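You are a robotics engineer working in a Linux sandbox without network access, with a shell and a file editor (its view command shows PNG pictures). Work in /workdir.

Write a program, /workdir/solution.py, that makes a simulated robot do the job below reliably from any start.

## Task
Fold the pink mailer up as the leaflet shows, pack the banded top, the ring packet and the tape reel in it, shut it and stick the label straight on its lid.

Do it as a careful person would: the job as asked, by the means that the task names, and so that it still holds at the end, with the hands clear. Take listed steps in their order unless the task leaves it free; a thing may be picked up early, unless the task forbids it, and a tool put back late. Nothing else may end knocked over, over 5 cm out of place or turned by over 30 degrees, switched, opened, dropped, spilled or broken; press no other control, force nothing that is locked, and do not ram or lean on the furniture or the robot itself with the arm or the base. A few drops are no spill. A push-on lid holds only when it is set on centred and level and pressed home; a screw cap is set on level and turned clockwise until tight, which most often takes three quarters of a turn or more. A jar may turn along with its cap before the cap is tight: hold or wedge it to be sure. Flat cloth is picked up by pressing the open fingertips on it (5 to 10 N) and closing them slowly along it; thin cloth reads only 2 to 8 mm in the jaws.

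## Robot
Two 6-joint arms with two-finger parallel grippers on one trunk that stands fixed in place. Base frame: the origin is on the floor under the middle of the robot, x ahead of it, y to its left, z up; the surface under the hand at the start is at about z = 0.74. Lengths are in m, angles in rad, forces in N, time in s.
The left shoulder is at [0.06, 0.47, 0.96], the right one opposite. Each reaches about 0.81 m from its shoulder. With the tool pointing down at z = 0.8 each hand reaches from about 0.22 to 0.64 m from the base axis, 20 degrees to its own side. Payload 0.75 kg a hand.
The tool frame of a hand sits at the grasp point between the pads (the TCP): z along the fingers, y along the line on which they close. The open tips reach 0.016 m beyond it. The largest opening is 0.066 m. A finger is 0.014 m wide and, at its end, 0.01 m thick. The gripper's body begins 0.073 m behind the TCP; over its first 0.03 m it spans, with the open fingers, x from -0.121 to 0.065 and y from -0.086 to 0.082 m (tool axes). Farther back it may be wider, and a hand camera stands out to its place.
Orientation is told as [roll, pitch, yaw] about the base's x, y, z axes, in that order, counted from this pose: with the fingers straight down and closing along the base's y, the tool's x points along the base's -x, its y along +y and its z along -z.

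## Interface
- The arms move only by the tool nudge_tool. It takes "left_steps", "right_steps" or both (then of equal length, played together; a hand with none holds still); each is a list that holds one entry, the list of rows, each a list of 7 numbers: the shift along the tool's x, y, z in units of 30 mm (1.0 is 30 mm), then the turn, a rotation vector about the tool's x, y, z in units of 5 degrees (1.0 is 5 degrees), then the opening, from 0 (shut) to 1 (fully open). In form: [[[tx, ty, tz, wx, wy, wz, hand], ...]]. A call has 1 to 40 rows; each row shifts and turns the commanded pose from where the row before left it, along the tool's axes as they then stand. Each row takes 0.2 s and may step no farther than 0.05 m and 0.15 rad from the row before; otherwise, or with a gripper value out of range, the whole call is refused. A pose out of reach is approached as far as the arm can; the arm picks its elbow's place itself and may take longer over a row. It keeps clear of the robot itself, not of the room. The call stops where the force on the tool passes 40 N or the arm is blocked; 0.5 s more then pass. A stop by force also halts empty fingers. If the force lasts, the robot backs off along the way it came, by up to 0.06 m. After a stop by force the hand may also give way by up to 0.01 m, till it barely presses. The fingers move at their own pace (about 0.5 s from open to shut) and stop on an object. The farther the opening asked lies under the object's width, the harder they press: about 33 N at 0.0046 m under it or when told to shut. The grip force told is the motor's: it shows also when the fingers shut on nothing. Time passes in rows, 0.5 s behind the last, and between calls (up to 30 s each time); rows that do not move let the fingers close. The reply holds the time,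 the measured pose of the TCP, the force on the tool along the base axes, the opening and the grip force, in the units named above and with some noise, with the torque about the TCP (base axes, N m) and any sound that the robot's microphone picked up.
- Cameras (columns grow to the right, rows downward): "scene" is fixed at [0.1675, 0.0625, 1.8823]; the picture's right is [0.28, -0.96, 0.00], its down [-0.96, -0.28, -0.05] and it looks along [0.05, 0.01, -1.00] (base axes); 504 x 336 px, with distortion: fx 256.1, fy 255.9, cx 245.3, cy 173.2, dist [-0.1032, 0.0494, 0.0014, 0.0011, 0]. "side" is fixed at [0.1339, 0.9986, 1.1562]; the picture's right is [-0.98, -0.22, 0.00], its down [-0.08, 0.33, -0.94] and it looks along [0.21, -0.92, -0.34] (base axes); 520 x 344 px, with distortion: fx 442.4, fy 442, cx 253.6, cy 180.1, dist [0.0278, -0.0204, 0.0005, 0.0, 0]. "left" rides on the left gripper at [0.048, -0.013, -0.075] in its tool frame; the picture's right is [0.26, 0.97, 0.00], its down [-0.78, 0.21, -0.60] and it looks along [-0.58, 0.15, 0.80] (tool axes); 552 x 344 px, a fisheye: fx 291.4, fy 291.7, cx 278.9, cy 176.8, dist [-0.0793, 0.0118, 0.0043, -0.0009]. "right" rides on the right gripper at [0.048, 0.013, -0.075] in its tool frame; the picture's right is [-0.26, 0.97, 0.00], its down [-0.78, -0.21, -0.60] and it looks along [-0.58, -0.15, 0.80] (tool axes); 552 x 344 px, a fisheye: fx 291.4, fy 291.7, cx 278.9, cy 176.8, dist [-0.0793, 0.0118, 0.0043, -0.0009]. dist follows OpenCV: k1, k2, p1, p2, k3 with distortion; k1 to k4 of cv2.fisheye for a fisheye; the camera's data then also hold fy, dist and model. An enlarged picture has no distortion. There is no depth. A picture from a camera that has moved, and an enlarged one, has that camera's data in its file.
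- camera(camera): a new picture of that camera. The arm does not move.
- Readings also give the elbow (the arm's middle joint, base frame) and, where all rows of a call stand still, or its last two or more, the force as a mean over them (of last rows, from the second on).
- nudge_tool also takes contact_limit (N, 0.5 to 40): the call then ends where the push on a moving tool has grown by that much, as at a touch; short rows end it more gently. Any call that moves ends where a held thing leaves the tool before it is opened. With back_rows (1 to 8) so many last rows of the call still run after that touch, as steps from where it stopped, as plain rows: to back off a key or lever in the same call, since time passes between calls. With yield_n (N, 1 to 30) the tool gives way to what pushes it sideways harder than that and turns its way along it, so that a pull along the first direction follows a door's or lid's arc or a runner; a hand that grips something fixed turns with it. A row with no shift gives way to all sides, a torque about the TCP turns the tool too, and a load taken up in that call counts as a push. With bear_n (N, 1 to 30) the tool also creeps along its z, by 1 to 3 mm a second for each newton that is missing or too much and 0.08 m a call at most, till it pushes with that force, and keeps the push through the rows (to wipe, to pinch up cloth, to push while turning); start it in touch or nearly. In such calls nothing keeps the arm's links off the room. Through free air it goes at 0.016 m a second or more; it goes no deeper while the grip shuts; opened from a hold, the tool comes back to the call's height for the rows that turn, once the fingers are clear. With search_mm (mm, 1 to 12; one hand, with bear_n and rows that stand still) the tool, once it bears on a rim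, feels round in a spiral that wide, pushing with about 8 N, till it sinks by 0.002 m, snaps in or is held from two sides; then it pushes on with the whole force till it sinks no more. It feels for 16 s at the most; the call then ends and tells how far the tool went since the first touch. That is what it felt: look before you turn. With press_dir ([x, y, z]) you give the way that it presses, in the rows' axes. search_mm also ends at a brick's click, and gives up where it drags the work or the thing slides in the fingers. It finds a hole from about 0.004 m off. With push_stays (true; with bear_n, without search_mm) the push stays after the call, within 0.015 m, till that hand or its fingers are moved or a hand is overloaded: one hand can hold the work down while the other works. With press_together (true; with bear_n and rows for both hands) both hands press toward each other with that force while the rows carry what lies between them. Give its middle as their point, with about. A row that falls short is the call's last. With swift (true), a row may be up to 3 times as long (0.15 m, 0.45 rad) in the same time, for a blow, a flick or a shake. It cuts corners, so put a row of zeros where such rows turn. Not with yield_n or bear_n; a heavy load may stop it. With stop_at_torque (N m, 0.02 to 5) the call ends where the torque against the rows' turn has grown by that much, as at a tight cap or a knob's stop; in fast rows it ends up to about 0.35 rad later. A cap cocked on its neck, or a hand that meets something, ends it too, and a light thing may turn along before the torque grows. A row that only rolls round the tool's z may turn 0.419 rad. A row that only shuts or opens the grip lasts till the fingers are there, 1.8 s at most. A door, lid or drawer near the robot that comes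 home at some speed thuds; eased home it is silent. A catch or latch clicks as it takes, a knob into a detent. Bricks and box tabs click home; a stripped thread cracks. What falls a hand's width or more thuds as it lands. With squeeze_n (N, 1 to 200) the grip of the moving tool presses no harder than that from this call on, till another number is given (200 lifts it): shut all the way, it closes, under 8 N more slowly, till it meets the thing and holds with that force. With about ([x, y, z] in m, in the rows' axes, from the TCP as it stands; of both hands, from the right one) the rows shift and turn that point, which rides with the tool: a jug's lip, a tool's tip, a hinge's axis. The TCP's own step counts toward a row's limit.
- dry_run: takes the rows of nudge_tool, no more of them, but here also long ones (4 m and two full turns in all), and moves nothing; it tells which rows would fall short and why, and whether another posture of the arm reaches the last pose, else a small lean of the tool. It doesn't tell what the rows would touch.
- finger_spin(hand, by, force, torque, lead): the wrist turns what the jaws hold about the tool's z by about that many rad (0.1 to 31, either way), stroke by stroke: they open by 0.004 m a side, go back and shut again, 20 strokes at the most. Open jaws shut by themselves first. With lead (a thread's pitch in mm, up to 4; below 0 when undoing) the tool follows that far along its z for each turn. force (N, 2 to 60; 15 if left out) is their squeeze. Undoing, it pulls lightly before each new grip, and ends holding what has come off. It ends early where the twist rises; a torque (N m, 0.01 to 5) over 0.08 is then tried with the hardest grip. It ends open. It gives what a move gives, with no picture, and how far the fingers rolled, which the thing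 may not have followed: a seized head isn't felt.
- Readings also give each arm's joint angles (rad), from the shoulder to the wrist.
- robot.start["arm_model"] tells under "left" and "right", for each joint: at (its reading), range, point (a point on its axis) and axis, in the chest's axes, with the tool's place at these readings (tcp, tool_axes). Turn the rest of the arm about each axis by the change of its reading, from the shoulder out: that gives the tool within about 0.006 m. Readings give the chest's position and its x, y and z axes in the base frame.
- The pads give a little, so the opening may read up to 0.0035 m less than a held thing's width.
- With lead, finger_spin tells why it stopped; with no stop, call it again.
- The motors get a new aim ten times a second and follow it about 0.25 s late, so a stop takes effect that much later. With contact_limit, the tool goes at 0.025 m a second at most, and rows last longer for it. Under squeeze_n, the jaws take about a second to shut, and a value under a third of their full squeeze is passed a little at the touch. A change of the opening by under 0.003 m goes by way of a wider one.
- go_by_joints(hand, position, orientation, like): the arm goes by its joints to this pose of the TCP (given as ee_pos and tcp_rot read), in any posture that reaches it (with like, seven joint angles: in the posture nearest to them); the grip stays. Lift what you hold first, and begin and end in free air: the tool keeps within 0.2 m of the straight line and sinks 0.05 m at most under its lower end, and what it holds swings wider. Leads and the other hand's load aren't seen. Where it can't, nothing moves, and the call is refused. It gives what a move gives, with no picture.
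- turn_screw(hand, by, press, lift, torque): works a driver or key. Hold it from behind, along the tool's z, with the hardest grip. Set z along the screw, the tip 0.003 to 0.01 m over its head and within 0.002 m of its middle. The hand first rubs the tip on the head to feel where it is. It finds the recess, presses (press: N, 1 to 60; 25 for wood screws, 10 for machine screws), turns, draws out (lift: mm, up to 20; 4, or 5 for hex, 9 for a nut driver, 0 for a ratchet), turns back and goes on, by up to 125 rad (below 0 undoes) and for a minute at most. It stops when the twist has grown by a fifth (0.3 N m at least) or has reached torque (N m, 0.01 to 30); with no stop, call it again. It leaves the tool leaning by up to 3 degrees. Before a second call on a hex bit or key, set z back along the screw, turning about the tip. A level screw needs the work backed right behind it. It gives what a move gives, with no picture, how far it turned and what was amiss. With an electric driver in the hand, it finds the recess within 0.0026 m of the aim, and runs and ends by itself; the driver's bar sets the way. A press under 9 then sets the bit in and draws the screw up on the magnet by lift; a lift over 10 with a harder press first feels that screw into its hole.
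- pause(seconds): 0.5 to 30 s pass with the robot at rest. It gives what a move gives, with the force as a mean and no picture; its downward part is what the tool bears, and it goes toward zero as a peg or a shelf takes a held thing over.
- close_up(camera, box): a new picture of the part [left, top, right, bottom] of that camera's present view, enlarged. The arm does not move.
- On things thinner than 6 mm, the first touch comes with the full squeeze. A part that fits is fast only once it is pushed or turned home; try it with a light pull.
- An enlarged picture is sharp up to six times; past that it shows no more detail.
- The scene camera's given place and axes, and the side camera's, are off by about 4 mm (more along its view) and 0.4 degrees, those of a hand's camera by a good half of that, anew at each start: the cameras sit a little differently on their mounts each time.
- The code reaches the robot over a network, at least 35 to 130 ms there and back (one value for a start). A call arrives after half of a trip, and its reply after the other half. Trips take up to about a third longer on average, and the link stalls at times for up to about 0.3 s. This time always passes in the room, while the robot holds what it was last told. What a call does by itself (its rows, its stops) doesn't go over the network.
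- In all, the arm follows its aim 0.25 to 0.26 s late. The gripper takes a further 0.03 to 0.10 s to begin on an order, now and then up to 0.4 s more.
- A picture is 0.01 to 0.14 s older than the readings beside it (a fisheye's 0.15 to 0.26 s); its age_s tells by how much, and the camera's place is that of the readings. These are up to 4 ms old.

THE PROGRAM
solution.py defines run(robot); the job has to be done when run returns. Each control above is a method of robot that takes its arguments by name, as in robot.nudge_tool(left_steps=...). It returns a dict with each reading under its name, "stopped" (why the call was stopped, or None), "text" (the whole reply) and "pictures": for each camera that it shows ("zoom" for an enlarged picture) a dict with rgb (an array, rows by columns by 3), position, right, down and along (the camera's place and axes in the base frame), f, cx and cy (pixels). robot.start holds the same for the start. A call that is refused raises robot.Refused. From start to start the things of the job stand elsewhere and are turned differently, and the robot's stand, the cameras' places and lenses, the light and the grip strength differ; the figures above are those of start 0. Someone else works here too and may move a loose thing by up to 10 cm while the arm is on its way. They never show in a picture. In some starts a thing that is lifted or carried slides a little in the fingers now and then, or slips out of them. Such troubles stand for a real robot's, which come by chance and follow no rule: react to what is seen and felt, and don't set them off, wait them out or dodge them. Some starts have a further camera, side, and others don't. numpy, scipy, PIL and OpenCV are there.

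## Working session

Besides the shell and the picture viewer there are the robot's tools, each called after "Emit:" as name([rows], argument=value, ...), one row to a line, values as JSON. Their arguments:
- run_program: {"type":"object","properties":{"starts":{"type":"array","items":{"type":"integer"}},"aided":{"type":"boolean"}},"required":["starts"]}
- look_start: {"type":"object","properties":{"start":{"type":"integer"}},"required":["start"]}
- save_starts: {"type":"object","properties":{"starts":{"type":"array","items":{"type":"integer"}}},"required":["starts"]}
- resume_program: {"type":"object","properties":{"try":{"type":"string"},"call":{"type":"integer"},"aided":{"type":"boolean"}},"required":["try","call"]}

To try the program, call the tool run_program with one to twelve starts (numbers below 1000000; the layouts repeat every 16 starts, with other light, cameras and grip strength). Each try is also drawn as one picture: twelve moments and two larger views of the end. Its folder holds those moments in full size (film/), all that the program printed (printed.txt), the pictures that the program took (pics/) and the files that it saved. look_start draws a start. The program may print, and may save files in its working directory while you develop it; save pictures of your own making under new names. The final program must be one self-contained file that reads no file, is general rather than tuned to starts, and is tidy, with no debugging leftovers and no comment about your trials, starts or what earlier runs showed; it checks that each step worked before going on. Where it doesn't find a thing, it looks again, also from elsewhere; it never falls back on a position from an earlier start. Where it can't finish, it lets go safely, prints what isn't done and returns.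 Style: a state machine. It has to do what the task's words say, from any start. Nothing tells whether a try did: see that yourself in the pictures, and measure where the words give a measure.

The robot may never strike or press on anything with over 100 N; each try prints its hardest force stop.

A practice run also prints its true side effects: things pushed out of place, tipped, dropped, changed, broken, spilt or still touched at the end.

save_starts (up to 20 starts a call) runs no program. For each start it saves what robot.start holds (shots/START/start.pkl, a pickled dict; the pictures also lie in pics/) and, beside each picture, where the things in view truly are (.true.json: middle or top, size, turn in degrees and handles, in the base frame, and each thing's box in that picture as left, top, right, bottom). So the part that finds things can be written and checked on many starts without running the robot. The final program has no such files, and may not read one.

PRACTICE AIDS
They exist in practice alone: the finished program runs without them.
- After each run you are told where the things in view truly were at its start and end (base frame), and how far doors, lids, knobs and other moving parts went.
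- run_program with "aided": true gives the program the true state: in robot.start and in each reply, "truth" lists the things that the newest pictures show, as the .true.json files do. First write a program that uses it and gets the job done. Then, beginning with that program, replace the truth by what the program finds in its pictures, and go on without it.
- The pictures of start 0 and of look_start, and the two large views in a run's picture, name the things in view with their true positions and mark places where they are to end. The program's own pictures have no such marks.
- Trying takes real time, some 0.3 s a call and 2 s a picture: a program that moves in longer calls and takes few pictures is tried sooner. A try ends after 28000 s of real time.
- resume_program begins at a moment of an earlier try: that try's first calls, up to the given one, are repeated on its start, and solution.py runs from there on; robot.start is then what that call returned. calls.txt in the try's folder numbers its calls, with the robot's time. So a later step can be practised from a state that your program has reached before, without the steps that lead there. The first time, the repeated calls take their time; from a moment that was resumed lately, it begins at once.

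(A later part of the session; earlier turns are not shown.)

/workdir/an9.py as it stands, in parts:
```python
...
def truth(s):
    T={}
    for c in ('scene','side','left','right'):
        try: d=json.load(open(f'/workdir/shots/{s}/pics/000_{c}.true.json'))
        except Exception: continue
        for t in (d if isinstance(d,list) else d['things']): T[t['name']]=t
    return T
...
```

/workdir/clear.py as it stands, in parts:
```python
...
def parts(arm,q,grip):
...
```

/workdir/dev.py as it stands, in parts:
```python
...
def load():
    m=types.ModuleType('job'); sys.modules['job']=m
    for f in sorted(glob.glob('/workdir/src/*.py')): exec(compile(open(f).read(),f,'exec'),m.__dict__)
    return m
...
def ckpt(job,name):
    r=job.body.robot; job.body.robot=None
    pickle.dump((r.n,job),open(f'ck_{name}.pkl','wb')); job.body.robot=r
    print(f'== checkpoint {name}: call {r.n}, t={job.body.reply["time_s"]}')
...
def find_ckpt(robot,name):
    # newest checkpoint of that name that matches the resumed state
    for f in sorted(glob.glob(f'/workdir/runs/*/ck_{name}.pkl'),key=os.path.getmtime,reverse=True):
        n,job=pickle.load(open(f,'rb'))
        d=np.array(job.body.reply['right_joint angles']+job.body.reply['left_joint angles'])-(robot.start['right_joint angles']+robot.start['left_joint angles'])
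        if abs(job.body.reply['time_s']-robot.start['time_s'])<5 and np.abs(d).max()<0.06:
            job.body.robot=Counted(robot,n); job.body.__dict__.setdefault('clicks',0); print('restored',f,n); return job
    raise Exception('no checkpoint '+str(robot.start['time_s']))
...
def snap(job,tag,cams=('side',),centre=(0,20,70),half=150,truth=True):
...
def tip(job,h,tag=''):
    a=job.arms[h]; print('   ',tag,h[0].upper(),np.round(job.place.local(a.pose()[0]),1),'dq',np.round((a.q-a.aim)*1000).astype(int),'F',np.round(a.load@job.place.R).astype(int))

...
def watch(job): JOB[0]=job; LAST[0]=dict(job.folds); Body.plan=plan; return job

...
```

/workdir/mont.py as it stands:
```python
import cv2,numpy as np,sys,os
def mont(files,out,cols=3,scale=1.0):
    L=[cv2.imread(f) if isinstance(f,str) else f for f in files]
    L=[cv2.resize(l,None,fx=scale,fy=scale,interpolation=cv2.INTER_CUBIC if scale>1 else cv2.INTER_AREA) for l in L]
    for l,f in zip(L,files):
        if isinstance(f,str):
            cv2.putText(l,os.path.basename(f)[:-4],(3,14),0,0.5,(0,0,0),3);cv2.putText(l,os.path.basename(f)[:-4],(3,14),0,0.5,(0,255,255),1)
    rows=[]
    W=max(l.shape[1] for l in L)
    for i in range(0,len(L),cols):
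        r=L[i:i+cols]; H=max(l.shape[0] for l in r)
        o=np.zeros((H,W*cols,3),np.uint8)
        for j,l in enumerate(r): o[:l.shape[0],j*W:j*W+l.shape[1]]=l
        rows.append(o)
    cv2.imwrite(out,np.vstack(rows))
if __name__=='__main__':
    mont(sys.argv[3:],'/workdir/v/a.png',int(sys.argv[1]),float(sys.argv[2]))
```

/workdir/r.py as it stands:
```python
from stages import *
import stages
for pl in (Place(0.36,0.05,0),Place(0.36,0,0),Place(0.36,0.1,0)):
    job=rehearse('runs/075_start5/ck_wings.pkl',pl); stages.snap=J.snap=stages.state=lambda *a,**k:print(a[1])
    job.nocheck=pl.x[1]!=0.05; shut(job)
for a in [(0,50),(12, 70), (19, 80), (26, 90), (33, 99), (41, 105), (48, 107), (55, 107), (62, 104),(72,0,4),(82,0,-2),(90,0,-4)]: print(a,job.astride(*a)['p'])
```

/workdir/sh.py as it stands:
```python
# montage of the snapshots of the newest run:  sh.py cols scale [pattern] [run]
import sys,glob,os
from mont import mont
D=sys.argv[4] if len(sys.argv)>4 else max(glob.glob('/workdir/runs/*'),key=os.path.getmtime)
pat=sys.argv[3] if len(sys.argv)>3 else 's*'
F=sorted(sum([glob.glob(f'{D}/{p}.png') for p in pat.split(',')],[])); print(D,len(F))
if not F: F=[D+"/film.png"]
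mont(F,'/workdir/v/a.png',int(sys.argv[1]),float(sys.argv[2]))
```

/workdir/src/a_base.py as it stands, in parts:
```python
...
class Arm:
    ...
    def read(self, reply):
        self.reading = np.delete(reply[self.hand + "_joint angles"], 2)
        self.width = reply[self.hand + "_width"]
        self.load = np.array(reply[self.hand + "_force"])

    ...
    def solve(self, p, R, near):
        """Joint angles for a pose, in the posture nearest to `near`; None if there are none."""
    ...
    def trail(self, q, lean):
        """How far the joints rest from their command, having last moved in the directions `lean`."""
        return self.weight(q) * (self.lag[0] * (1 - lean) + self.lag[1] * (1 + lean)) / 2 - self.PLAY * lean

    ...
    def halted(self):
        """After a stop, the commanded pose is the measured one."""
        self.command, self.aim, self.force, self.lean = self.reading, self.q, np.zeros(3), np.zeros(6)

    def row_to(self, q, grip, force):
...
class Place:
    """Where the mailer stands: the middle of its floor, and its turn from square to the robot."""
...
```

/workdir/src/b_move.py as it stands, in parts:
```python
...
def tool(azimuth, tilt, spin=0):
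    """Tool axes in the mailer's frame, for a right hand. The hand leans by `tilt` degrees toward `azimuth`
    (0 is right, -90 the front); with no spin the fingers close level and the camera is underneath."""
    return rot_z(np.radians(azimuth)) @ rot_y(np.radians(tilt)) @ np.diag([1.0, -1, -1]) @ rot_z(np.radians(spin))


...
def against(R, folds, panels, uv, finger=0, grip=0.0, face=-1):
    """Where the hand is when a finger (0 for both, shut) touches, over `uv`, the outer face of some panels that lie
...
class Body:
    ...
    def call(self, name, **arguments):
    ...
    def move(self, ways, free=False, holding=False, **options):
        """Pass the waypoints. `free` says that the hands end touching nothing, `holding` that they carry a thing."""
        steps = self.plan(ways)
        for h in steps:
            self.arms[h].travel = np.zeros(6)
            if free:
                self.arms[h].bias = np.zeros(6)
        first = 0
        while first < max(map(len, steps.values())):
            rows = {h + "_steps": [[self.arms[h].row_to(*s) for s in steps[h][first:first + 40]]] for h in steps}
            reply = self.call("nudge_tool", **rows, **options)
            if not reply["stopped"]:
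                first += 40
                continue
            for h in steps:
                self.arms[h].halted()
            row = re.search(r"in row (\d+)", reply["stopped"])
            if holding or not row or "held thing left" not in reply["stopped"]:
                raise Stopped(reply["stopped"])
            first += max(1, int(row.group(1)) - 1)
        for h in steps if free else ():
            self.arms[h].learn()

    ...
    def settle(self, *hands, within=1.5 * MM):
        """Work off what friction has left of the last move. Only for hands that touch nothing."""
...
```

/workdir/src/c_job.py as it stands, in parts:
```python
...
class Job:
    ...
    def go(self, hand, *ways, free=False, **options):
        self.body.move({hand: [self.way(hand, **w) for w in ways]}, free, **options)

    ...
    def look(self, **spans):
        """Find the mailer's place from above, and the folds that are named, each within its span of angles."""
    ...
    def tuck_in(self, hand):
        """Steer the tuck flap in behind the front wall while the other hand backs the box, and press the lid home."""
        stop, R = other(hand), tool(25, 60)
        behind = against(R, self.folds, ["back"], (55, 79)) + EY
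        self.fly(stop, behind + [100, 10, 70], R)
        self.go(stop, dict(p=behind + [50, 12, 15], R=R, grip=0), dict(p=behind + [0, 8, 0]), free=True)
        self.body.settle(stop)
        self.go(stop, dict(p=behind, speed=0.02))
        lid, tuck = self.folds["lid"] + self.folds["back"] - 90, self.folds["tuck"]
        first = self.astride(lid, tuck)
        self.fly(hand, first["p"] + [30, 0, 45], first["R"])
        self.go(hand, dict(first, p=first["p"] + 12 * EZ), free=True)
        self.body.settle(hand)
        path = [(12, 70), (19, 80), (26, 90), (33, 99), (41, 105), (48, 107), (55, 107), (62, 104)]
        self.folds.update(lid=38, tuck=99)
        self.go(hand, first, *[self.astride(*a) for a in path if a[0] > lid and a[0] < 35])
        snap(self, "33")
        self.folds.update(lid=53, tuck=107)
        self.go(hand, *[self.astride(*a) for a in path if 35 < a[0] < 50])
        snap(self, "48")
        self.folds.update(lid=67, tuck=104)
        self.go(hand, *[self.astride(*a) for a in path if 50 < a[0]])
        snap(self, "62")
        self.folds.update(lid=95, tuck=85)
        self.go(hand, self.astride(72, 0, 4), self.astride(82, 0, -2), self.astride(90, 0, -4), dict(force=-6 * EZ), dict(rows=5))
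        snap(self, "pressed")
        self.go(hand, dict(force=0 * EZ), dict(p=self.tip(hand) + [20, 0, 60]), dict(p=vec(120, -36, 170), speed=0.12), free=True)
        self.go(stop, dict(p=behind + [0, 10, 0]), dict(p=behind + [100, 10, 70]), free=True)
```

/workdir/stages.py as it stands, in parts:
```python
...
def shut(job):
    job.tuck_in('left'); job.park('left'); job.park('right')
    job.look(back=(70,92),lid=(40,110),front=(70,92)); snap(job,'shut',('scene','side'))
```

Emit:
resume_program(try="075_start5", call=339)

```text
start 5: the program ran to its end; ended at 699 s after 18 calls; force stops 0; side effects: none; picture: runs/077_start5/film.png
truly, at the start (base frame, m): pink mailer middle [0.334, 0.048, 0.741], turned -101.0 degrees; banded top middle [0.447, 0.372, 0.757], turned -83.0 degrees; pink mailer inside top [0.338, 0.047, 0.743], turned -101.0 degrees; ring packet middle [0.372, 0.389, 0.757], turned -95.0 degrees; tape reel middle [0.304, 0.341, 0.757], turned -87.0 degrees; label middle [0.325, -0.325, 0.815], turned -90.0 degrees; small green board middle [0.378, 0.369, 0.744], turned -87.0 degrees; pink mailer left inner wall middle [0.373, 0.243, 0.741], turned to 0.0 degrees (shut 90.0, open 0.0); pink mailer left wall top middle [0.365, 0.205, 0.741], turned to 0.0 degrees (shut 90.0, open 0.0); pink mailer right outer wall middle [0.31, -0.07, 0.741], turned to -0.0 degrees (shut 90.0, open 0.0); pink mailer right front ear middle [0.232, -0.035, 0.741], turned to -0.0 degrees (shut 90.0, open 0.0); pink mailer right wall top middle [0.302, -0.109, 0.741], turned to 0.0 degrees (shut 90.0, open 0.0); pink mailer front wall middle [0.25, 0.065, 0.741], turned to -0.0 degrees (shut 90.0, open 0.0); pink mailer left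 outer wall middle [0.357, 0.166, 0.741], turned to -0.0 degrees (shut 90.0, open 0.0); pink mailer right back ear middle [0.396, -0.068, 0.741], turned to 0.0 degrees (shut 90.0, open 0.0); pink mailer right inner wall middle [0.295, -0.147, 0.741], turned to 0.0 degrees (shut 90.0, open 0.0)
truly, at the end (base frame, m): pink mailer middle [0.355, 0.056, 0.741], turned -89.0 degrees; banded top middle [0.368, 0.055, 0.751], turned -89.0 degrees; pink mailer inside top [0.359, 0.056, 0.743], turned -89.0 degrees; ring packet middle [0.364, 0.054, 0.768], turned -179.0 degrees; tape reel middle [0.362, 0.056, 0.784], turned -117.0 degrees; label middle [0.325, -0.325, 0.815], turned -90.0 degrees; pink mailer left wall top middle [0.354, 0.136, 0.815], turned to 85.0 degrees (shut 90.0, open 0.0); pink mailer left lid wing middle [0.391, 0.125, 0.861], turned to 98.0 degrees (shut 90.0, open 0.0); pink mailer left front ear middle [0.322, 0.136, 0.779], turned to 89.3 degrees (shut 90.0, open 0.0); pink mailer left inner wall middle [0.354, 0.133, 0.78], turned to 94.4 degrees (shut 90.0, open 0.0); pink mailer left outer wall middle [0.354, 0.14, 0.778], turned to 89.5 degrees (shut 90.0, open 0.0); pink mailer left back ear middle [0.387, 0.137, 0.779], turned to 89.3 degrees (shut 90.0, open 0.0); pink mailer lid middle [0.418, 0.057, 0.861], turned to 5.4 degrees (shut 90.0, open 0.0); pink mailer front wall middle [0.301, 0.055, 0.777], turned to 81.4 degrees (shut 90.0, open 0.0); pink mailer tuck flap middle [0.396, 0.057, 0.93], turned to 51.4 degrees (shut 90.0, open 0.0); pink mailer back wall middle [0.41, 0.057, 0.778], turned to 81.3 degrees (shut 90.0, open 0.0)
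truly, parts that move: pink mailer left inner wall turns from 90 (shut) to 0 (open) degrees: 0 at the start, 0 to 94.4 on the way, 94.4 at the end; pink mailer left wall top turns from 90 (shut) to 0 (open) degrees: 0 at the start, 0 to 85 on the way, 85 at the end; pink mailer right outer wall turns from 90 (shut) to 0 (open) degrees: -0 at the start, -0 to -0 on the way, -0 at the end; pink mailer right front ear turns from 90 (shut) to 0 (open) degrees: -0 at the start, -0 to -0 on the way, -0 at the end; pink mailer right wall top turns from 90 (shut) to 0 (open) degrees: 0 at the start, 0 to 0 on the way, 0 at the end; pink mailer front wall turns from 90 (shut) to 0 (open) degrees: -0 at the start, -0 to 81.4 on the way, 81.4 at the end; pink mailer left outer wall turns from 90 (shut) to 0 (open) degrees: -0 at the start, -0 to 89.5 on the way, 89.5 at the end; pink mailer right back ear turns from 90 (shut) to 0 (open) degrees: 0 at the start, 0 to 0 on the way, 0 at the end
restored /workdir/runs/075_start5/ck_wings.pkl 339
start l e[ 0.6 -2.   0.8] F[-4.  4. -1.] r e[1.7 0.  0.2] F[-4. -4. -0.]
down l e[-0.8 -0.4  0.2] F[ 1. -1.  3.] r e[-1.7 -1.9 -2.4] F[ 1. -2.  3.]
up l e[ 1.  -2.3  0.4] F[ 0. -0. -5.] r e[ 1.2 -0.1  0.4] F[ 1.  1. -4.]
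down l e[ 0.9 -2.2 -0.9] F[ 1. -1.  4.] r e[-0.4 -0.4 -0.9] F[1. 1. 2.]
  [344] STOP stopped in row 1 (left hand): the force on the tool changed by as much as was asked; the commanded pose now lies on the row's line, as far along as the tool got
stopped in row 1 (left hand): the force on the tool changed by as much as was asked; the commanded pose now lies on the row's line, as far along as the tool got
time_s: 681.9
left_ee_pos: [0.3257, 0.262, 0.9338]
left_tcp_rot: [0.061, 0.032, -0.047]
left_force: [-1.3, 0.8, 0.8]
left_moment: [0.09, 0.02, 0.01]
left_width: 0.0372
left_grip_force: 0.1
left_joint angles: [0.682, 0.054, 0.0, 1.939, -0.031, 1.211, 0.644]
left_elbow: [0.1176, 0.4229, 1.2543]
right_ee_pos: [0.3276, -0.2452, 0.9354]
right_tcp_rot: [0.0, -0.012, 0.056]
right_force: [-1.9, -2.1, -0.9]
right_moment: [0.19, -0.18, -0.01]
right_width: 0.0523
right_grip_force: 0.0
right_joint angles: [0.703, 0.047, 0.0, 1.943, -0.007, 1.143, 0.649]
right_elbow: [0.1165, -0.4205, 1.2588]
left joints a
stopped l e[0. 0. 0.] F[-1.  1.  1.] r e[0. 0. 0.] F[-2. -2. -1.]
pause l e[ 0.2 -0.1 -0. ] F[ 0. -0.  0.] r e[ 0.2 -0.3  0. ] F[-1. -1. -1.]
to 0.915 l e[ 0.9 -0.   4.1] F[ 6. -5. -0.] r e[-0.4  0.1  2.9] F[-2. -2.  1.]
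to 0.910 l e[0.8 1.  3.3] F[-2.  2.  2.] r e[1.9 1.4 4.6] F[0. 0. 3.]
to 0.900 l e[0.5 1.2 4.4] F[ 1. -0.  4.] r e[2.9 2.3 4. ] F[1. 0. 4.]
to 0.880 l e[-0.4  1.9  4.8] F[ 2. -0.  4.] r e[2.8 2.2 4. ] F[0. 1. 4.]
to 0.920 l e[2.1 0.6 6.4] F[ 0. -1. -6.] r e[4.3 3.5 6.2] F[-0.  1. -6.]
to 0.950 l e[2.2 0.6 6.7] F[ 0.  0. -4.] r e[3.6 2.9 7.8] F[ 2.  2. -5.]
to 0.920 l e[-0.5  1.8  4.5] F[ 2. -1.  3.] r e[2.6 1.7 6. ] F[0. 0. 3.]
to 0.950 l e[0.8 0.8 6.3] F[ 0.  0. -4.] r e[3.6 2.8 8.5] F[ 1.  1. -4.]
to 0.920 l e[-0.7  2.3  6.2] F[ 1. -0.  4.] r e[1.8 0.3 6.4] F[0. 1. 3.]
over l e[-1.2  2.5 -1. ] F[ 1. -0.  3.] r e[-1.3 -0.8 -0.7] F[5. 2. 0.]
```

```bash
cd /workdir; python3 - <<'E'
s=open('src/a_base.py').read()
s=s.replace('''        """After a stop, the commanded pose is the measured one."""
        self.command, self.aim, self.force, self.lean = self.reading, self.q, np.zeros(3), np.zeros(6)
''','''        """After a stop the arm is left where it stands, pushing on nothing."""
        self.command, self.aim = self.reading - self.trail(self.q, 0), self.q
        self.force, self.lean, self.bias = np.zeros(3), np.zeros(6), np.zeros(6)
''')
open('src/a_base.py','w').write(s)
s=open('src/b_move.py').read()
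s=s.replace('''            for h in steps:
                self.arms[h].halted()
''','''            for h, arm in self.arms.items():
                steps.setdefault(h, [(arm.aim, arm.grip, arm.force)] * max(map(len, steps.values())))
                arm.halted()
''')
s=s.replace('''        for h in steps if free else ():''','''        for h in ways if free else ():''')
open('src/b_move.py','w').write(s)
s=open('src/c_job.py').read()
s=s.replace('''        self.go(stop, dict(p=behind + [0, 10, 0]), dict(p=behind + [100, 10, 70]), free=True)''','''        self.go(stop, dict(p=behind + [10, 7, 0]), dict(p=behind + [100, 10, 70]), free=True)''')
open('src/c_job.py','w').write(s)
E
cat > solution.py <<'E'
import sys; sys.path.insert(0,'/workdir')
from stages import *
def run(robot):
    job=watch(find_ckpt(robot,'wings')); job.nocheck=1
    shut(job); ckpt(job,'shut')
E
python3 r.py | tail -14
```

```text
pressed
shut
(0, 50) [-45.     53.083 209.303]
(12, 70) [-45.     17.732 184.545]
(19, 80) [-45.      4.942 166.064]
(26, 90) [-45.     -3.127 148.923]
(33, 99) [-45.     -7.331 132.451]
(41, 105) [-45.     -7.842 120.337]
(48, 107) [-45.     -9.409 111.681]
(55, 107) [-45.    -11.214 104.593]
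(62, 104) [-45.    -13.889  98.704]
(72, 0, 4) [-45.    -14.42   91.896]
(82, 0, -2) [-45.    -17.084  86.282]
(90, 0, -4) [-45.    -18.122  80.928]
```

Emit:
resume_program(try="075_start5", call=339, aided=true)

```text
start 5: the program ran to its end; ended at 709 s after 25 calls; force stops 0; side effects: none; picture: runs/078_start5/film.png
truly, at the start (base frame, m): pink mailer middle [0.334, 0.048, 0.741], turned -101.0 degrees; banded top middle [0.447, 0.372, 0.757], turned -83.0 degrees; pink mailer inside top [0.338, 0.047, 0.743], turned -101.0 degrees; ring packet middle [0.372, 0.389, 0.757], turned -95.0 degrees; tape reel middle [0.304, 0.341, 0.757], turned -87.0 degrees; label middle [0.325, -0.325, 0.815], turned -90.0 degrees; small green board middle [0.378, 0.369, 0.744], turned -87.0 degrees; pink mailer left inner wall middle [0.373, 0.243, 0.741], turned to 0.0 degrees (shut 90.0, open 0.0); pink mailer left wall top middle [0.365, 0.205, 0.741], turned to 0.0 degrees (shut 90.0, open 0.0); pink mailer right outer wall middle [0.31, -0.07, 0.741], turned to -0.0 degrees (shut 90.0, open 0.0); pink mailer right front ear middle [0.232, -0.035, 0.741], turned to -0.0 degrees (shut 90.0, open 0.0); pink mailer right wall top middle [0.302, -0.109, 0.741], turned to 0.0 degrees (shut 90.0, open 0.0); pink mailer front wall middle [0.25, 0.065, 0.741], turned to -0.0 degrees (shut 90.0, open 0.0); pink mailer left outer wall middle [0.357, 0.166, 0.741], turned to -0.0 degrees (shut 90.0, open 0.0); pink mailer right back ear middle [0.396, -0.068, 0.741], turned to 0.0 degrees (shut 90.0, open 0.0); pink mailer right inner wall middle [0.295, -0.147, 0.741], turned to 0.0 degrees (shut 90.0, open 0.0)
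truly, at the end (base frame, m): pink mailer middle [0.352, 0.057, 0.741], turned -91.0 degrees; banded top middle [0.364, 0.055, 0.751], turned -91.0 degrees; pink mailer inside top [0.356, 0.057, 0.743], turned -91.0 degrees; ring packet middle [0.36, 0.054, 0.768], turned 179.0 degrees; tape reel middle [0.36, 0.056, 0.784], turned -118.0 degrees; label middle [0.325, -0.325, 0.815], turned -90.0 degrees; label feeder middle [0.365, -0.325, 0.777], turned -90.0 degrees; small green board middle [0.377, 0.369, 0.744], turned -87.0 degrees; pink mailer left wall top middle [0.354, 0.137, 0.815], turned to 85.0 degrees (shut 90.0, open 0.0); pink mailer left lid wing middle [0.357, 0.125, 0.816], turned to 97.7 degrees (shut 90.0, open 0.0); pink mailer left front ear middle [0.321, 0.138, 0.779], turned to 89.4 degrees (shut 90.0, open 0.0); pink mailer left outer wall middle [0.354, 0.141, 0.778], turned to 89.6 degrees (shut 90.0, open 0.0); pink mailer left inner wall middle [0.354, 0.134, 0.78], turned to 94.4 degrees (shut 90.0, open 0.0); skirt on a hanger middle [0.548, -0.725, 1.092], turned -178.0 degrees; pink mailer left back ear middle [0.385, 0.137, 0.779], turned to 89.4 degrees (shut 90.0, open 0.0); pink mailer tuck flap middle [0.312, 0.058, 0.835], turned to 92.6 degrees (shut 90.0, open 0.0)
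truly, parts that move: pink mailer left inner wall turns from 90 (shut) to 0 (open) degrees: 0 at the start, 0 to 94.4 on the way, 94.4 at the end; pink mailer left wall top turns from 90 (shut) to 0 (open) degrees: 0 at the start, 0 to 85 on the way, 85 at the end; pink mailer right outer wall turns from 90 (shut) to 0 (open) degrees: -0 at the start, -0 to 89.6 on the way, 89.6 at the end; pink mailer right front ear turns from 90 (shut) to 0 (open) degrees: -0 at the start, -0 to 89.4 on the way, 89.4 at the end; pink mailer right wall top turns from 90 (shut) to 0 (open) degrees: 0 at the start, 0 to 79.7 on the way, 79.4 at the end; pink mailer front wall turns from 90 (shut) to 0 (open) degrees: -0 at the start, -0 to 81.5 on the way, 81.5 at the end; pink mailer left outer wall turns from 90 (shut) to 0 (open) degrees: -0 at the start, -0 to 89.6 on the way, 89.6 at the end; pink mailer right back ear turns from 90 (shut) to 0 (open) degrees: 0 at the start, 0 to 89.4 on the way, 89.4 at the end
restored /workdir/runs/075_start5/ck_wings.pkl 339
[351] 01 33: L[ 44 -5 136] e[-1 2 3] F[1 2 7] w48 R[55 67 30] e[ 0 -1 1] F[-6 7 -5] w0  BW=82 LLW=98 L=34 RBE=89 RFE=89 RIW=100 RLW=102 ROW=90 RWT=80 TF=106 rtab u75.7 w1.5 | box [ -5 -16   1] yaw -2.6 tilt 0
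[353] 02 48: L[ 46 -11 114] e[ 1 -1 2] F[0 0 6] w46 R[55 67 32] e[0 0 3] F[-4 6 -5] w0  BW=82 FW=81 L=50 RBE=89 RFE=89 RIW=100 RLW=102 ROW=90 RWT=80 TF=114 rtab u75.6 w1.5 | box [ -5 -15   1] yaw -1.6 tilt 0
[355] 03 62: L[ 47 -15 100] e[ 2 -1 1] F[0 0 5] w47 R[55 67 32] e[0 0 3] F[-4 6 -4] w0  BW=83 FW=81 L=63 RBE=89 RFE=89 RIW=100 RLW=102 ROW=90 RWT=80 TF=113 rtab u75.6 w1.5 | box [ -5 -13   1] yaw -1.6 tilt 0
[357] 04 pressed: L[ 48 -15 87] e[3 3 6] F[-4 -4 13] w52 R[54 68 33] e[-1 0 4] F[-3 6 -4] w0  BW=84 FW=82 L=86 RBE=89 RFE=89 RIW=100 RLW=102 ROW=90 RWT=79 TF=94 rtab u75.6 w1.6 | box [ -4 -10   3] yaw -0.6 tilt 1
  look [-3.9  1.1 -1.7] 337 {'back': '82.1+-0.3', 'lid': '167.8+-0.3', 'front': '81.9+-0.3'}
[364] 05 shut:   LBE=89 LFE=89 LIW=94 LLW=98 LOW=90 LWT=85 TF=93 ltab u75.6 w0.9 rtab u75.6 w1.6 | box [-6 -6  1] yaw 1.0 tilt 0
== checkpoint shut: call 364, t=708.8
```

```bash
cd /workdir; cat > solution.py <<'E'
import sys; sys.path.insert(0,'/workdir')
from stages import *
def run(robot):
    job=watch(find_ckpt(robot,'shut')); job.nocheck=1; b=job.body
    job.folds.update(back=82,lid=58,tuck=93,front=82); job.look(lid=(40,75))
    R=tool(-30,15)
    def at(l): return dict(p=against(R,{'back':83,'lid':l},['lid'],(0,198)),R=R,grip=0,speed=0.04)
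    job.fly('left',at(55)['p']+[20,0,60],R)
    for wait in (0,30,150):
        job.go('left',dict(at(55),p=at(55)['p']+12*EZ),free=True); b.settle('left')
        job.go('left',*[at(l) for l in (55,65,75,85,92,97)]); snap(job,'97',('side','scene'))
        job.go('left',dict(force=-8*EZ),dict(rows=4)); snap(job,'pressed',('side','scene'))
        for _ in range(wait//30): b.call('pause',seconds=30)
        job.go('left',dict(force=0*EZ),dict(p=job.tip('left')+[0,10,70],speed=0.03),free=True); snap(job,'free',('side','scene'))
E
```

```text
(no output)
```

Emit:
resume_program(try="078_start5", call=364, aided=true)

```text
start 5: the program ran to its end; ended at 924 s after 38 calls; force stops 0; side effects: none; picture: runs/079_start5/film.png
truly, at the start (base frame, m): pink mailer middle [0.334, 0.048, 0.741], turned -101.0 degrees; banded top middle [0.447, 0.372, 0.757], turned -83.0 degrees; pink mailer inside top [0.338, 0.047, 0.743], turned -101.0 degrees; ring packet middle [0.372, 0.389, 0.757], turned -95.0 degrees; tape reel middle [0.304, 0.341, 0.757], turned -87.0 degrees; label middle [0.325, -0.325, 0.815], turned -90.0 degrees; small green board middle [0.378, 0.369, 0.744], turned -87.0 degrees; pink mailer left inner wall middle [0.373, 0.243, 0.741], turned to 0.0 degrees (shut 90.0, open 0.0); pink mailer left wall top middle [0.365, 0.205, 0.741], turned to 0.0 degrees (shut 90.0, open 0.0); pink mailer right outer wall middle [0.31, -0.07, 0.741], turned to -0.0 degrees (shut 90.0, open 0.0); pink mailer right front ear middle [0.232, -0.035, 0.741], turned to -0.0 degrees (shut 90.0, open 0.0); pink mailer right wall top middle [0.302, -0.109, 0.741], turned to 0.0 degrees (shut 90.0, open 0.0); pink mailer front wall middle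 [0.25, 0.065, 0.741], turned to -0.0 degrees (shut 90.0, open 0.0); pink mailer left outer wall middle [0.357, 0.166, 0.741], turned to -0.0 degrees (shut 90.0, open 0.0); pink mailer right back ear middle [0.396, -0.068, 0.741], turned to 0.0 degrees (shut 90.0, open 0.0); pink mailer right inner wall middle [0.295, -0.147, 0.741], turned to 0.0 degrees (shut 90.0, open 0.0)
truly, at the end (base frame, m): pink mailer middle [0.351, 0.056, 0.741], turned -91.0 degrees; banded top middle [0.364, 0.056, 0.751], turned -91.0 degrees; pink mailer inside top [0.355, 0.055, 0.743], turned -91.0 degrees; ring packet middle [0.36, 0.055, 0.768], turned 179.0 degrees; tape reel middle [0.36, 0.056, 0.784], turned -119.0 degrees; label middle [0.325, -0.325, 0.815], turned -90.0 degrees; pink mailer lid middle [0.361, 0.055, 0.813], turned to 98.0 degrees (shut 90.0, open 0.0); pink mailer left wall top middle [0.353, 0.136, 0.815], turned to 84.7 degrees (shut 90.0, open 0.0); pink mailer right wall top middle [0.349, -0.025, 0.815], turned to 79.1 degrees (shut 90.0, open 0.0); pink mailer tuck flap middle [0.309, 0.056, 0.778], turned to 80.6 degrees (shut 90.0, open 0.0); pink mailer front wall middle [0.297, 0.057, 0.777], turned to 81.5 degrees (shut 90.0, open 0.0); pink mailer left lid wing middle [0.364, 0.124, 0.786], turned to 97.5 degrees (shut 90.0, open 0.0); pink mailer right lid wing middle [0.361, -0.011, 0.787], turned to 101.8 degrees (shut 90.0, open 0.0); pink mailer back wall middle [0.404, 0.054, 0.778], turned to 83.8 degrees (shut 90.0, open 0.0); pink mailer left inner wall middle [0.353, 0.132, 0.78], turned to 94.7 degrees (shut 90.0, open 0.0); pink mailer left front ear middle [0.32, 0.136, 0.779], turned to 89.4 degrees (shut 90.0, open 0.0)
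truly, parts that move: pink mailer left inner wall turns from 90 (shut) to 0 (open) degrees: 0 at the start, 0 to 94.7 on the way, 94.7 at the end; pink mailer left wall top turns from 90 (shut) to 0 (open) degrees: 0 at the start, 0 to 85 on the way, 84.7 at the end; pink mailer right outer wall turns from 90 (shut) to 0 (open) degrees: -0 at the start, -0 to 89.6 on the way, 89.6 at the end; pink mailer right front ear turns from 90 (shut) to 0 (open) degrees: -0 at the start, -0 to 89.4 on the way, 89.4 at the end; pink mailer right wall top turns from 90 (shut) to 0 (open) degrees: 0 at the start, 0 to 79.7 on the way, 79.1 at the end; pink mailer front wall turns from 90 (shut) to 0 (open) degrees: -0 at the start, -0 to 81.5 on the way, 81.5 at the end; pink mailer left outer wall turns from 90 (shut) to 0 (open) degrees: -0 at the start, -0 to 89.6 on the way, 89.6 at the end; pink mailer right back ear turns from 90 (shut) to 0 (open) degrees: 0 at the start, 0 to 89.4 on the way, 89.4 at the end
restored /workdir/runs/078_start5/ck_shut.pkl 364
  look [ 0.  -0.  -0.2] 260 {'lid': '71.6+-23.9'}
[370] 01 97: L[ 2 -13 89] e[ 2 5 12] F[-3 -1 19] w0  BW=84 FW=81 LFE=89 LIW=94 LLW=98 LWT=85 L=87 RLW=102 RWT=79 TF=88 ltab u75.6 w0.9 rtab u83.4 w9.1 | box [-2 -4  1] yaw 1.2 tilt 0
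[373] 02 pressed: L[ 2 -12 88] e[ 2 6 11] F[ 0 -1 24] w0  BW=84 FW=81 LFE=89 LIW=94 LLW=98 LWT=85 L=88 RLW=104 RWT=79 TF=88 ltab u75.6 w0.9 rtab u83.4 w9.1 | box [-2 -4  1] yaw 1.2 tilt 0
[376] 03 free: L[ 2 -2 160] e[0 0 2] F[ 1 -1 -5] w0  BW=84 FW=81 LIW=94 LLW=98 LWT=85 L=84 RIW=100 RLW=102 RWT=79 TF=90 ltab u75.6 w0.9 rtab u83.4 w8.9 | box [-3 -6  1] yaw 1.2 tilt 0
[380] 04 97: L[ -2 -16 77] e[-2 2 0] F[0 1 4] w0  BW=84 FW=81 LFE=89 LIW=94 LLW=98 LWT=85 L=96 RLW=102 RWT=79 TF=82 ltab u75.6 w0.9 rtab u83.4 w8.9 | box [-3 -5  1] yaw 1.2 tilt 0
[383] 05 pressed: L[ -3 -18 72] e[-3 0 -5] F[-2 0 8] w0  BW=84 FW=81 LFE=89 LIW=94 LLW=98 LWT=85 L=99 RLW=102 RWT=79 TF=80 ltab u75.6 w0.9 rtab u83.4 w8.9 | box [-4 -6  1] yaw 1.2 tilt 0
[387] 06 free: L[ -4 -5 144] e[-1 3 1] F[ 0 0 -5] w0  BW=84 FW=82 LFE=89 LIW=94 LLW=98 LWT=85 L=98 RLW=102 RWT=79 TF=81 ltab u75.8 w0.9 rtab u83.4 w8.9 | box [-4 -6  1] yaw 1.2 tilt 0
[391] 07 97: L[ 0 -19 76] e[ 0 -1 -1] F[1 2 3] w0  BW=84 FW=82 LFE=89 LIW=94 LLW=98 LWT=85 L=98 RLW=102 RWT=79 TF=81 ltab u75.8 w0.9 rtab u83.4 w8.9 | box [-4 -6  1] yaw 1.2 tilt 0
[394] 08 pressed: L[ -1 -20 72] e[-1 -2 -5] F[2 1 8] w0  BW=84 FW=82 LFE=89 LIW=94 LLW=98 LWT=85 L=99 RLW=102 RWT=79 TF=80 ltab u75.6 w0.9 rtab u83.4 w8.9 | box [-4 -7  1] yaw 1.2 tilt 0
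[402] 09 free: L[ -1 -9 143] e[0 1 1] F[ 2 0 -6] w0  BW=84 FW=82 LFE=89 LIW=95 LLW=98 LWT=85 L=98 RLW=102 RWT=79 TF=81 ltab u75.7 w0.9 rtab u83.4 w9.1 | box [-5 -7  1] yaw 1.2 tilt 0
```

```bash
cd /workdir; python3 sh.py 3 0.9 's02*,s06*,s09*'
```

```text
/workdir/runs/079_start5 6
```

View /workdir/v/a.png

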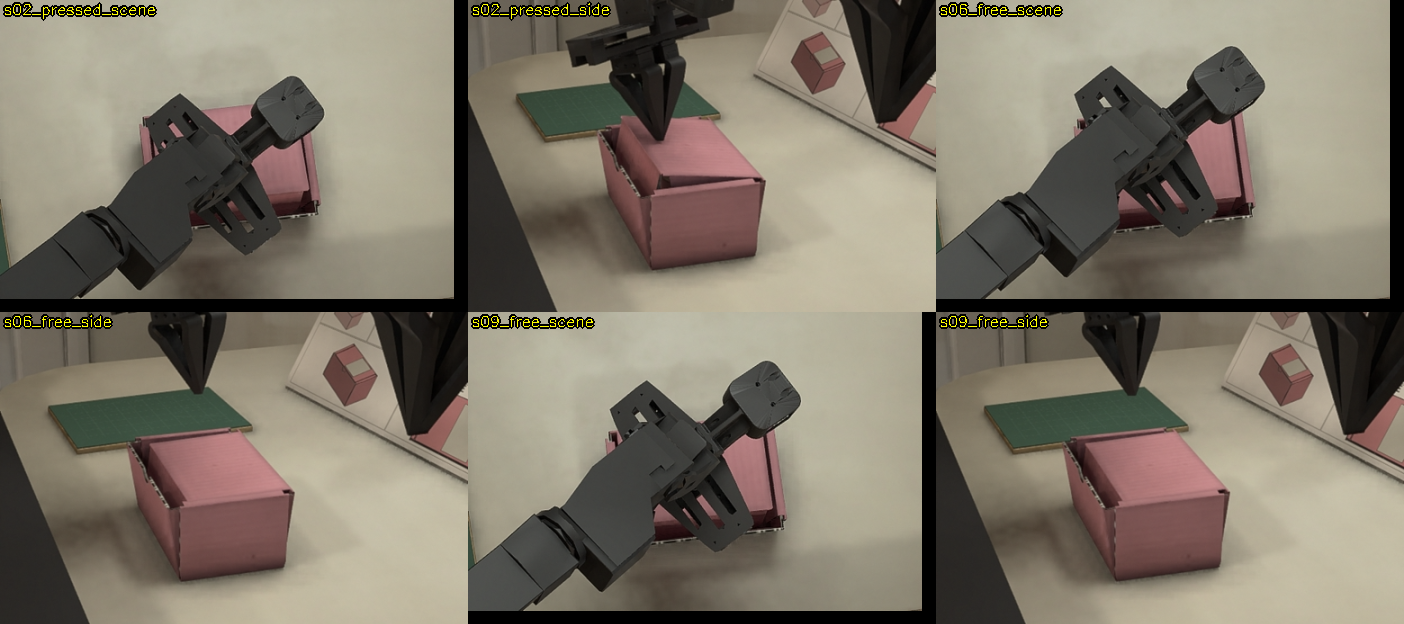

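```bash
cd /workdir; ls runs/068_start5/ | grep -i label; python3 sh.py 2 1.2 'k_label*' runs/068_start5; python3 - <<'E'
import json,glob
for s in (0,5):
    for f in sorted(glob.glob(f'/workdir/shots/{s}/pics/*scene*.true.json')):
        d=json.load(open(f))
        for t in (d if isinstance(d,list) else d.get('things',d)):
            if 'label' in t['name'] or 'leaflet' in t['name']: print(s,t)
E
```

```text
k_label.pkl
k_label.png
k_label1.pkl
k_label1.png
k_label2.pkl
k_label2.png
k_label3.pkl
k_label3.png
runs/068_start5 4
0 {'name': 'label', 'centre': [0.276, -0.337, 0.815], 'size': [0.06, 0.085, 0.0], 'yaw': -91.0, 'tilt': 0, 'foot_top_z': [0.814, 0.816], 'box': [333, 177, 351, 200]}
5 {'name': 'label', 'centre': [0.325, -0.325, 0.815], 'size': [0.06, 0.085, 0.0], 'yaw': -90.0, 'tilt': 0, 'foot_top_z': [0.814, 0.816], 'box': [373, 148, 394, 170]}
```

View /workdir/v/a.png

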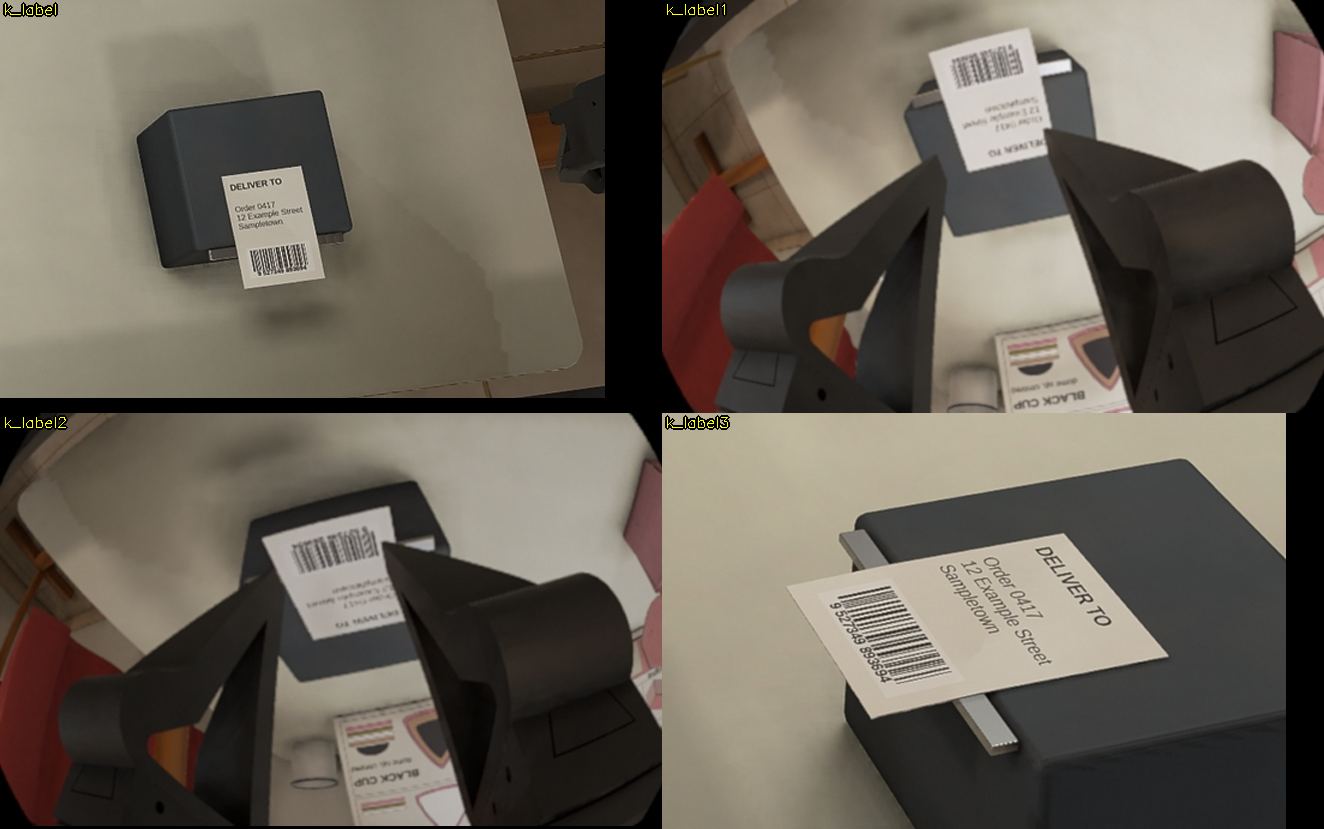

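```bash
cd /workdir; cat > lab0.py <<'E'
from stages import *
import clear
n,job=pickle.load(open('runs/078_start5/ck_shut.pkl','rb')); arm=job.arms['right']
from an9 import truth
L=[]
for s in range(16):
    t=truth(s); l=t['label'] if isinstance(t,dict) else None
    L.append((l['centre'][0],l['centre'][1],l['yaw']))
print(np.array(L).T)
def test(p,R):
    best=None
    for near in (vec(0,0.5,1.5,0,1,0),vec(0.5,0.8,1.6,-1.6,-0.9,1.5),vec(0,0,2,2,1,0),vec(0,0,2,-2,1,0),vec(0,0,2,0,-1,0),vec(0,0,2,2,-1,0)):
        q=arm.solve(p,R,near)
        if q is None: continue
        m=min(np.minimum(q-arm.LOW,arm.HIGH-q).min(),abs(q[4]))
        if best is None or m>best[0]: best=(m,q)
    if best is None: return -1,-99,None
    P=np.concatenate(list(clear.parts(arm,best[1],0.3).values()))
    c=min((P[:,2].min()-0.74),np.maximum(P[:,0]-0.18,P[:,2]-0.833).min())*1000
    return best[0],c,best[1]
for spin in (90,-90):
  for t in (20,30,40,50):
    out=[]
    for a in (-90,-75,-60,-45,-30,-15):
        R=tool(a,90-t,spin); res=[]
        for x,y,yaw in L:
            pl=Place(x,y,np.radians(yaw+90)); res.append(test(pl.at([18,-30,75]),pl.R@R))
        r2=[test(Place(0.355,y,0).at([38,-28,88]),Place(0,0,0).R@R) for y in (0,0.1)]
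        out.append('%d: m%.2f c%3.0f /m%.2f c%3.0f'%(a,min(r[0] for r in res),min(r[1] for r in res),min(r[0] for r in r2),min(r[1] for r in r2)))
    print(spin,t,' | '.join(out))
E
python3 lab0.py
```

```text
[[  0.276   0.329   0.274   0.324   0.328   0.325   0.325   0.275   0.326   0.375   0.274   0.325   0.274   0.274   0.325   0.374]
 [ -0.337  -0.308  -0.375  -0.325  -0.437  -0.325  -0.375  -0.375  -0.347  -0.325  -0.325  -0.364  -0.325  -0.425  -0.275  -0.275]
 [-91.    -92.    -90.    -90.    -89.    -90.    -90.    -90.    -88.    -90.    -90.    -91.    -90.    -90.    -90.    -90.   ]]
90 20 -90: m-1.00 c-99 /m0.21 c  8 | -75: m-1.00 c-99 /m0.35 c  5 | -60: m-1.00 c-99 /m0.45 c 12 | -45: m-1.00 c-99 /m0.52 c 17 | -30: m0.16 c-31 /m0.54 c 29 | -15: m0.31 c-16 /m0.53 c 40
90 30 -90: m-1.00 c-99 /m0.27 c  4 | -75: m-1.00 c-99 /m0.41 c  1 | -60: m-1.00 c-99 /m0.51 c  8 | -45: m-1.00 c-99 /m0.49 c 24 | -30: m0.11 c-32 /m0.38 c 33 | -15: m0.26 c -3 /m0.42 c 54
90 40 -90: m-1.00 c-99 /m0.32 c  6 | -75: m-1.00 c-99 /m0.45 c  6 | -60: m-1.00 c-99 /m0.53 c  8 | -45: m-1.00 c-99 /m0.33 c 24 | -30: m0.10 c-23 /m0.10 c 40 | -15: m0.24 c -3 /m0.22 c 55
90 50 -90: m-1.00 c-99 /m0.34 c 19 | -75: m-1.00 c-99 /m0.46 c 16 | -60: m-1.00 c-99 /m0.45 c 22 | -45: m-1.00 c-99 /m0.21 c 31 | -30: m0.15 c -4 /m0.05 c 50 | -15: m0.26 c  3 /m0.27 c 60
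-90 20 -90: m-1.00 c-99 /m0.21 c  8 | -75: m-1.00 c-99 /m0.35 c  5 | -60: m-1.00 c-99 /m0.45 c 10 | -45: m-1.00 c-99 /m0.52 c 10 | -30: m0.16 c-31 /m0.54 c 10 | -15: m0.31 c -3 /m0.53 c 10
-90 30 -90: m-1.00 c-99 /m0.27 c  4 | -75: m-1.00 c-99 /m0.41 c  1 | -60: m-1.00 c-99 /m0.51 c  8 | -45: m-1.00 c-99 /m0.49 c 24 | -30: m0.11 c-32 /m0.38 c 30 | -15: m0.26 c -3 /m0.42 c 30
-90 40 -90: m-1.00 c-99 /m0.32 c  6 | -75: m-1.00 c-99 /m0.45 c  6 | -60: m-1.00 c-99 /m0.53 c  8 | -45: m-1.00 c-99 /m0.33 c 24 | -30: m0.10 c-23 /m0.10 c 48 | -15: m0.24 c -3 /m0.22 c 48
-90 50 -90: m-1.00 c-99 /m0.34 c 19 | -75: m-1.00 c-99 /m0.46 c 16 | -60: m-1.00 c-99 /m0.45 c 22 | -45: m-1.00 c-99 /m0.21 c 31 | -30: m0.15 c -4 /m0.05 c 51 | -15: m0.26 c  3 /m0.27 c 65
```

```bash
cd /workdir; python3 - <<'E'
from mont import mont
import glob
F=[]
for s in (10,13,4,14):
    F+=glob.glob(f'shots/{s}/pics/*scene.png')
for s in (10,13,4,14,12,2):
    F+=glob.glob(f'shots/{s}/pics/*side.png')
print(F); mont(F[:8],'v/a.png',2,1.4)
E
```

```text
['shots/10/pics/000_scene.png', 'shots/13/pics/000_scene.png', 'shots/4/pics/000_scene.png', 'shots/14/pics/000_scene.png', 'shots/10/pics/000_side.png', 'shots/13/pics/000_side.png', 'shots/4/pics/000_side.png', 'shots/14/pics/000_side.png', 'shots/12/pics/000_side.png', 'shots/2/pics/000_side.png']
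```

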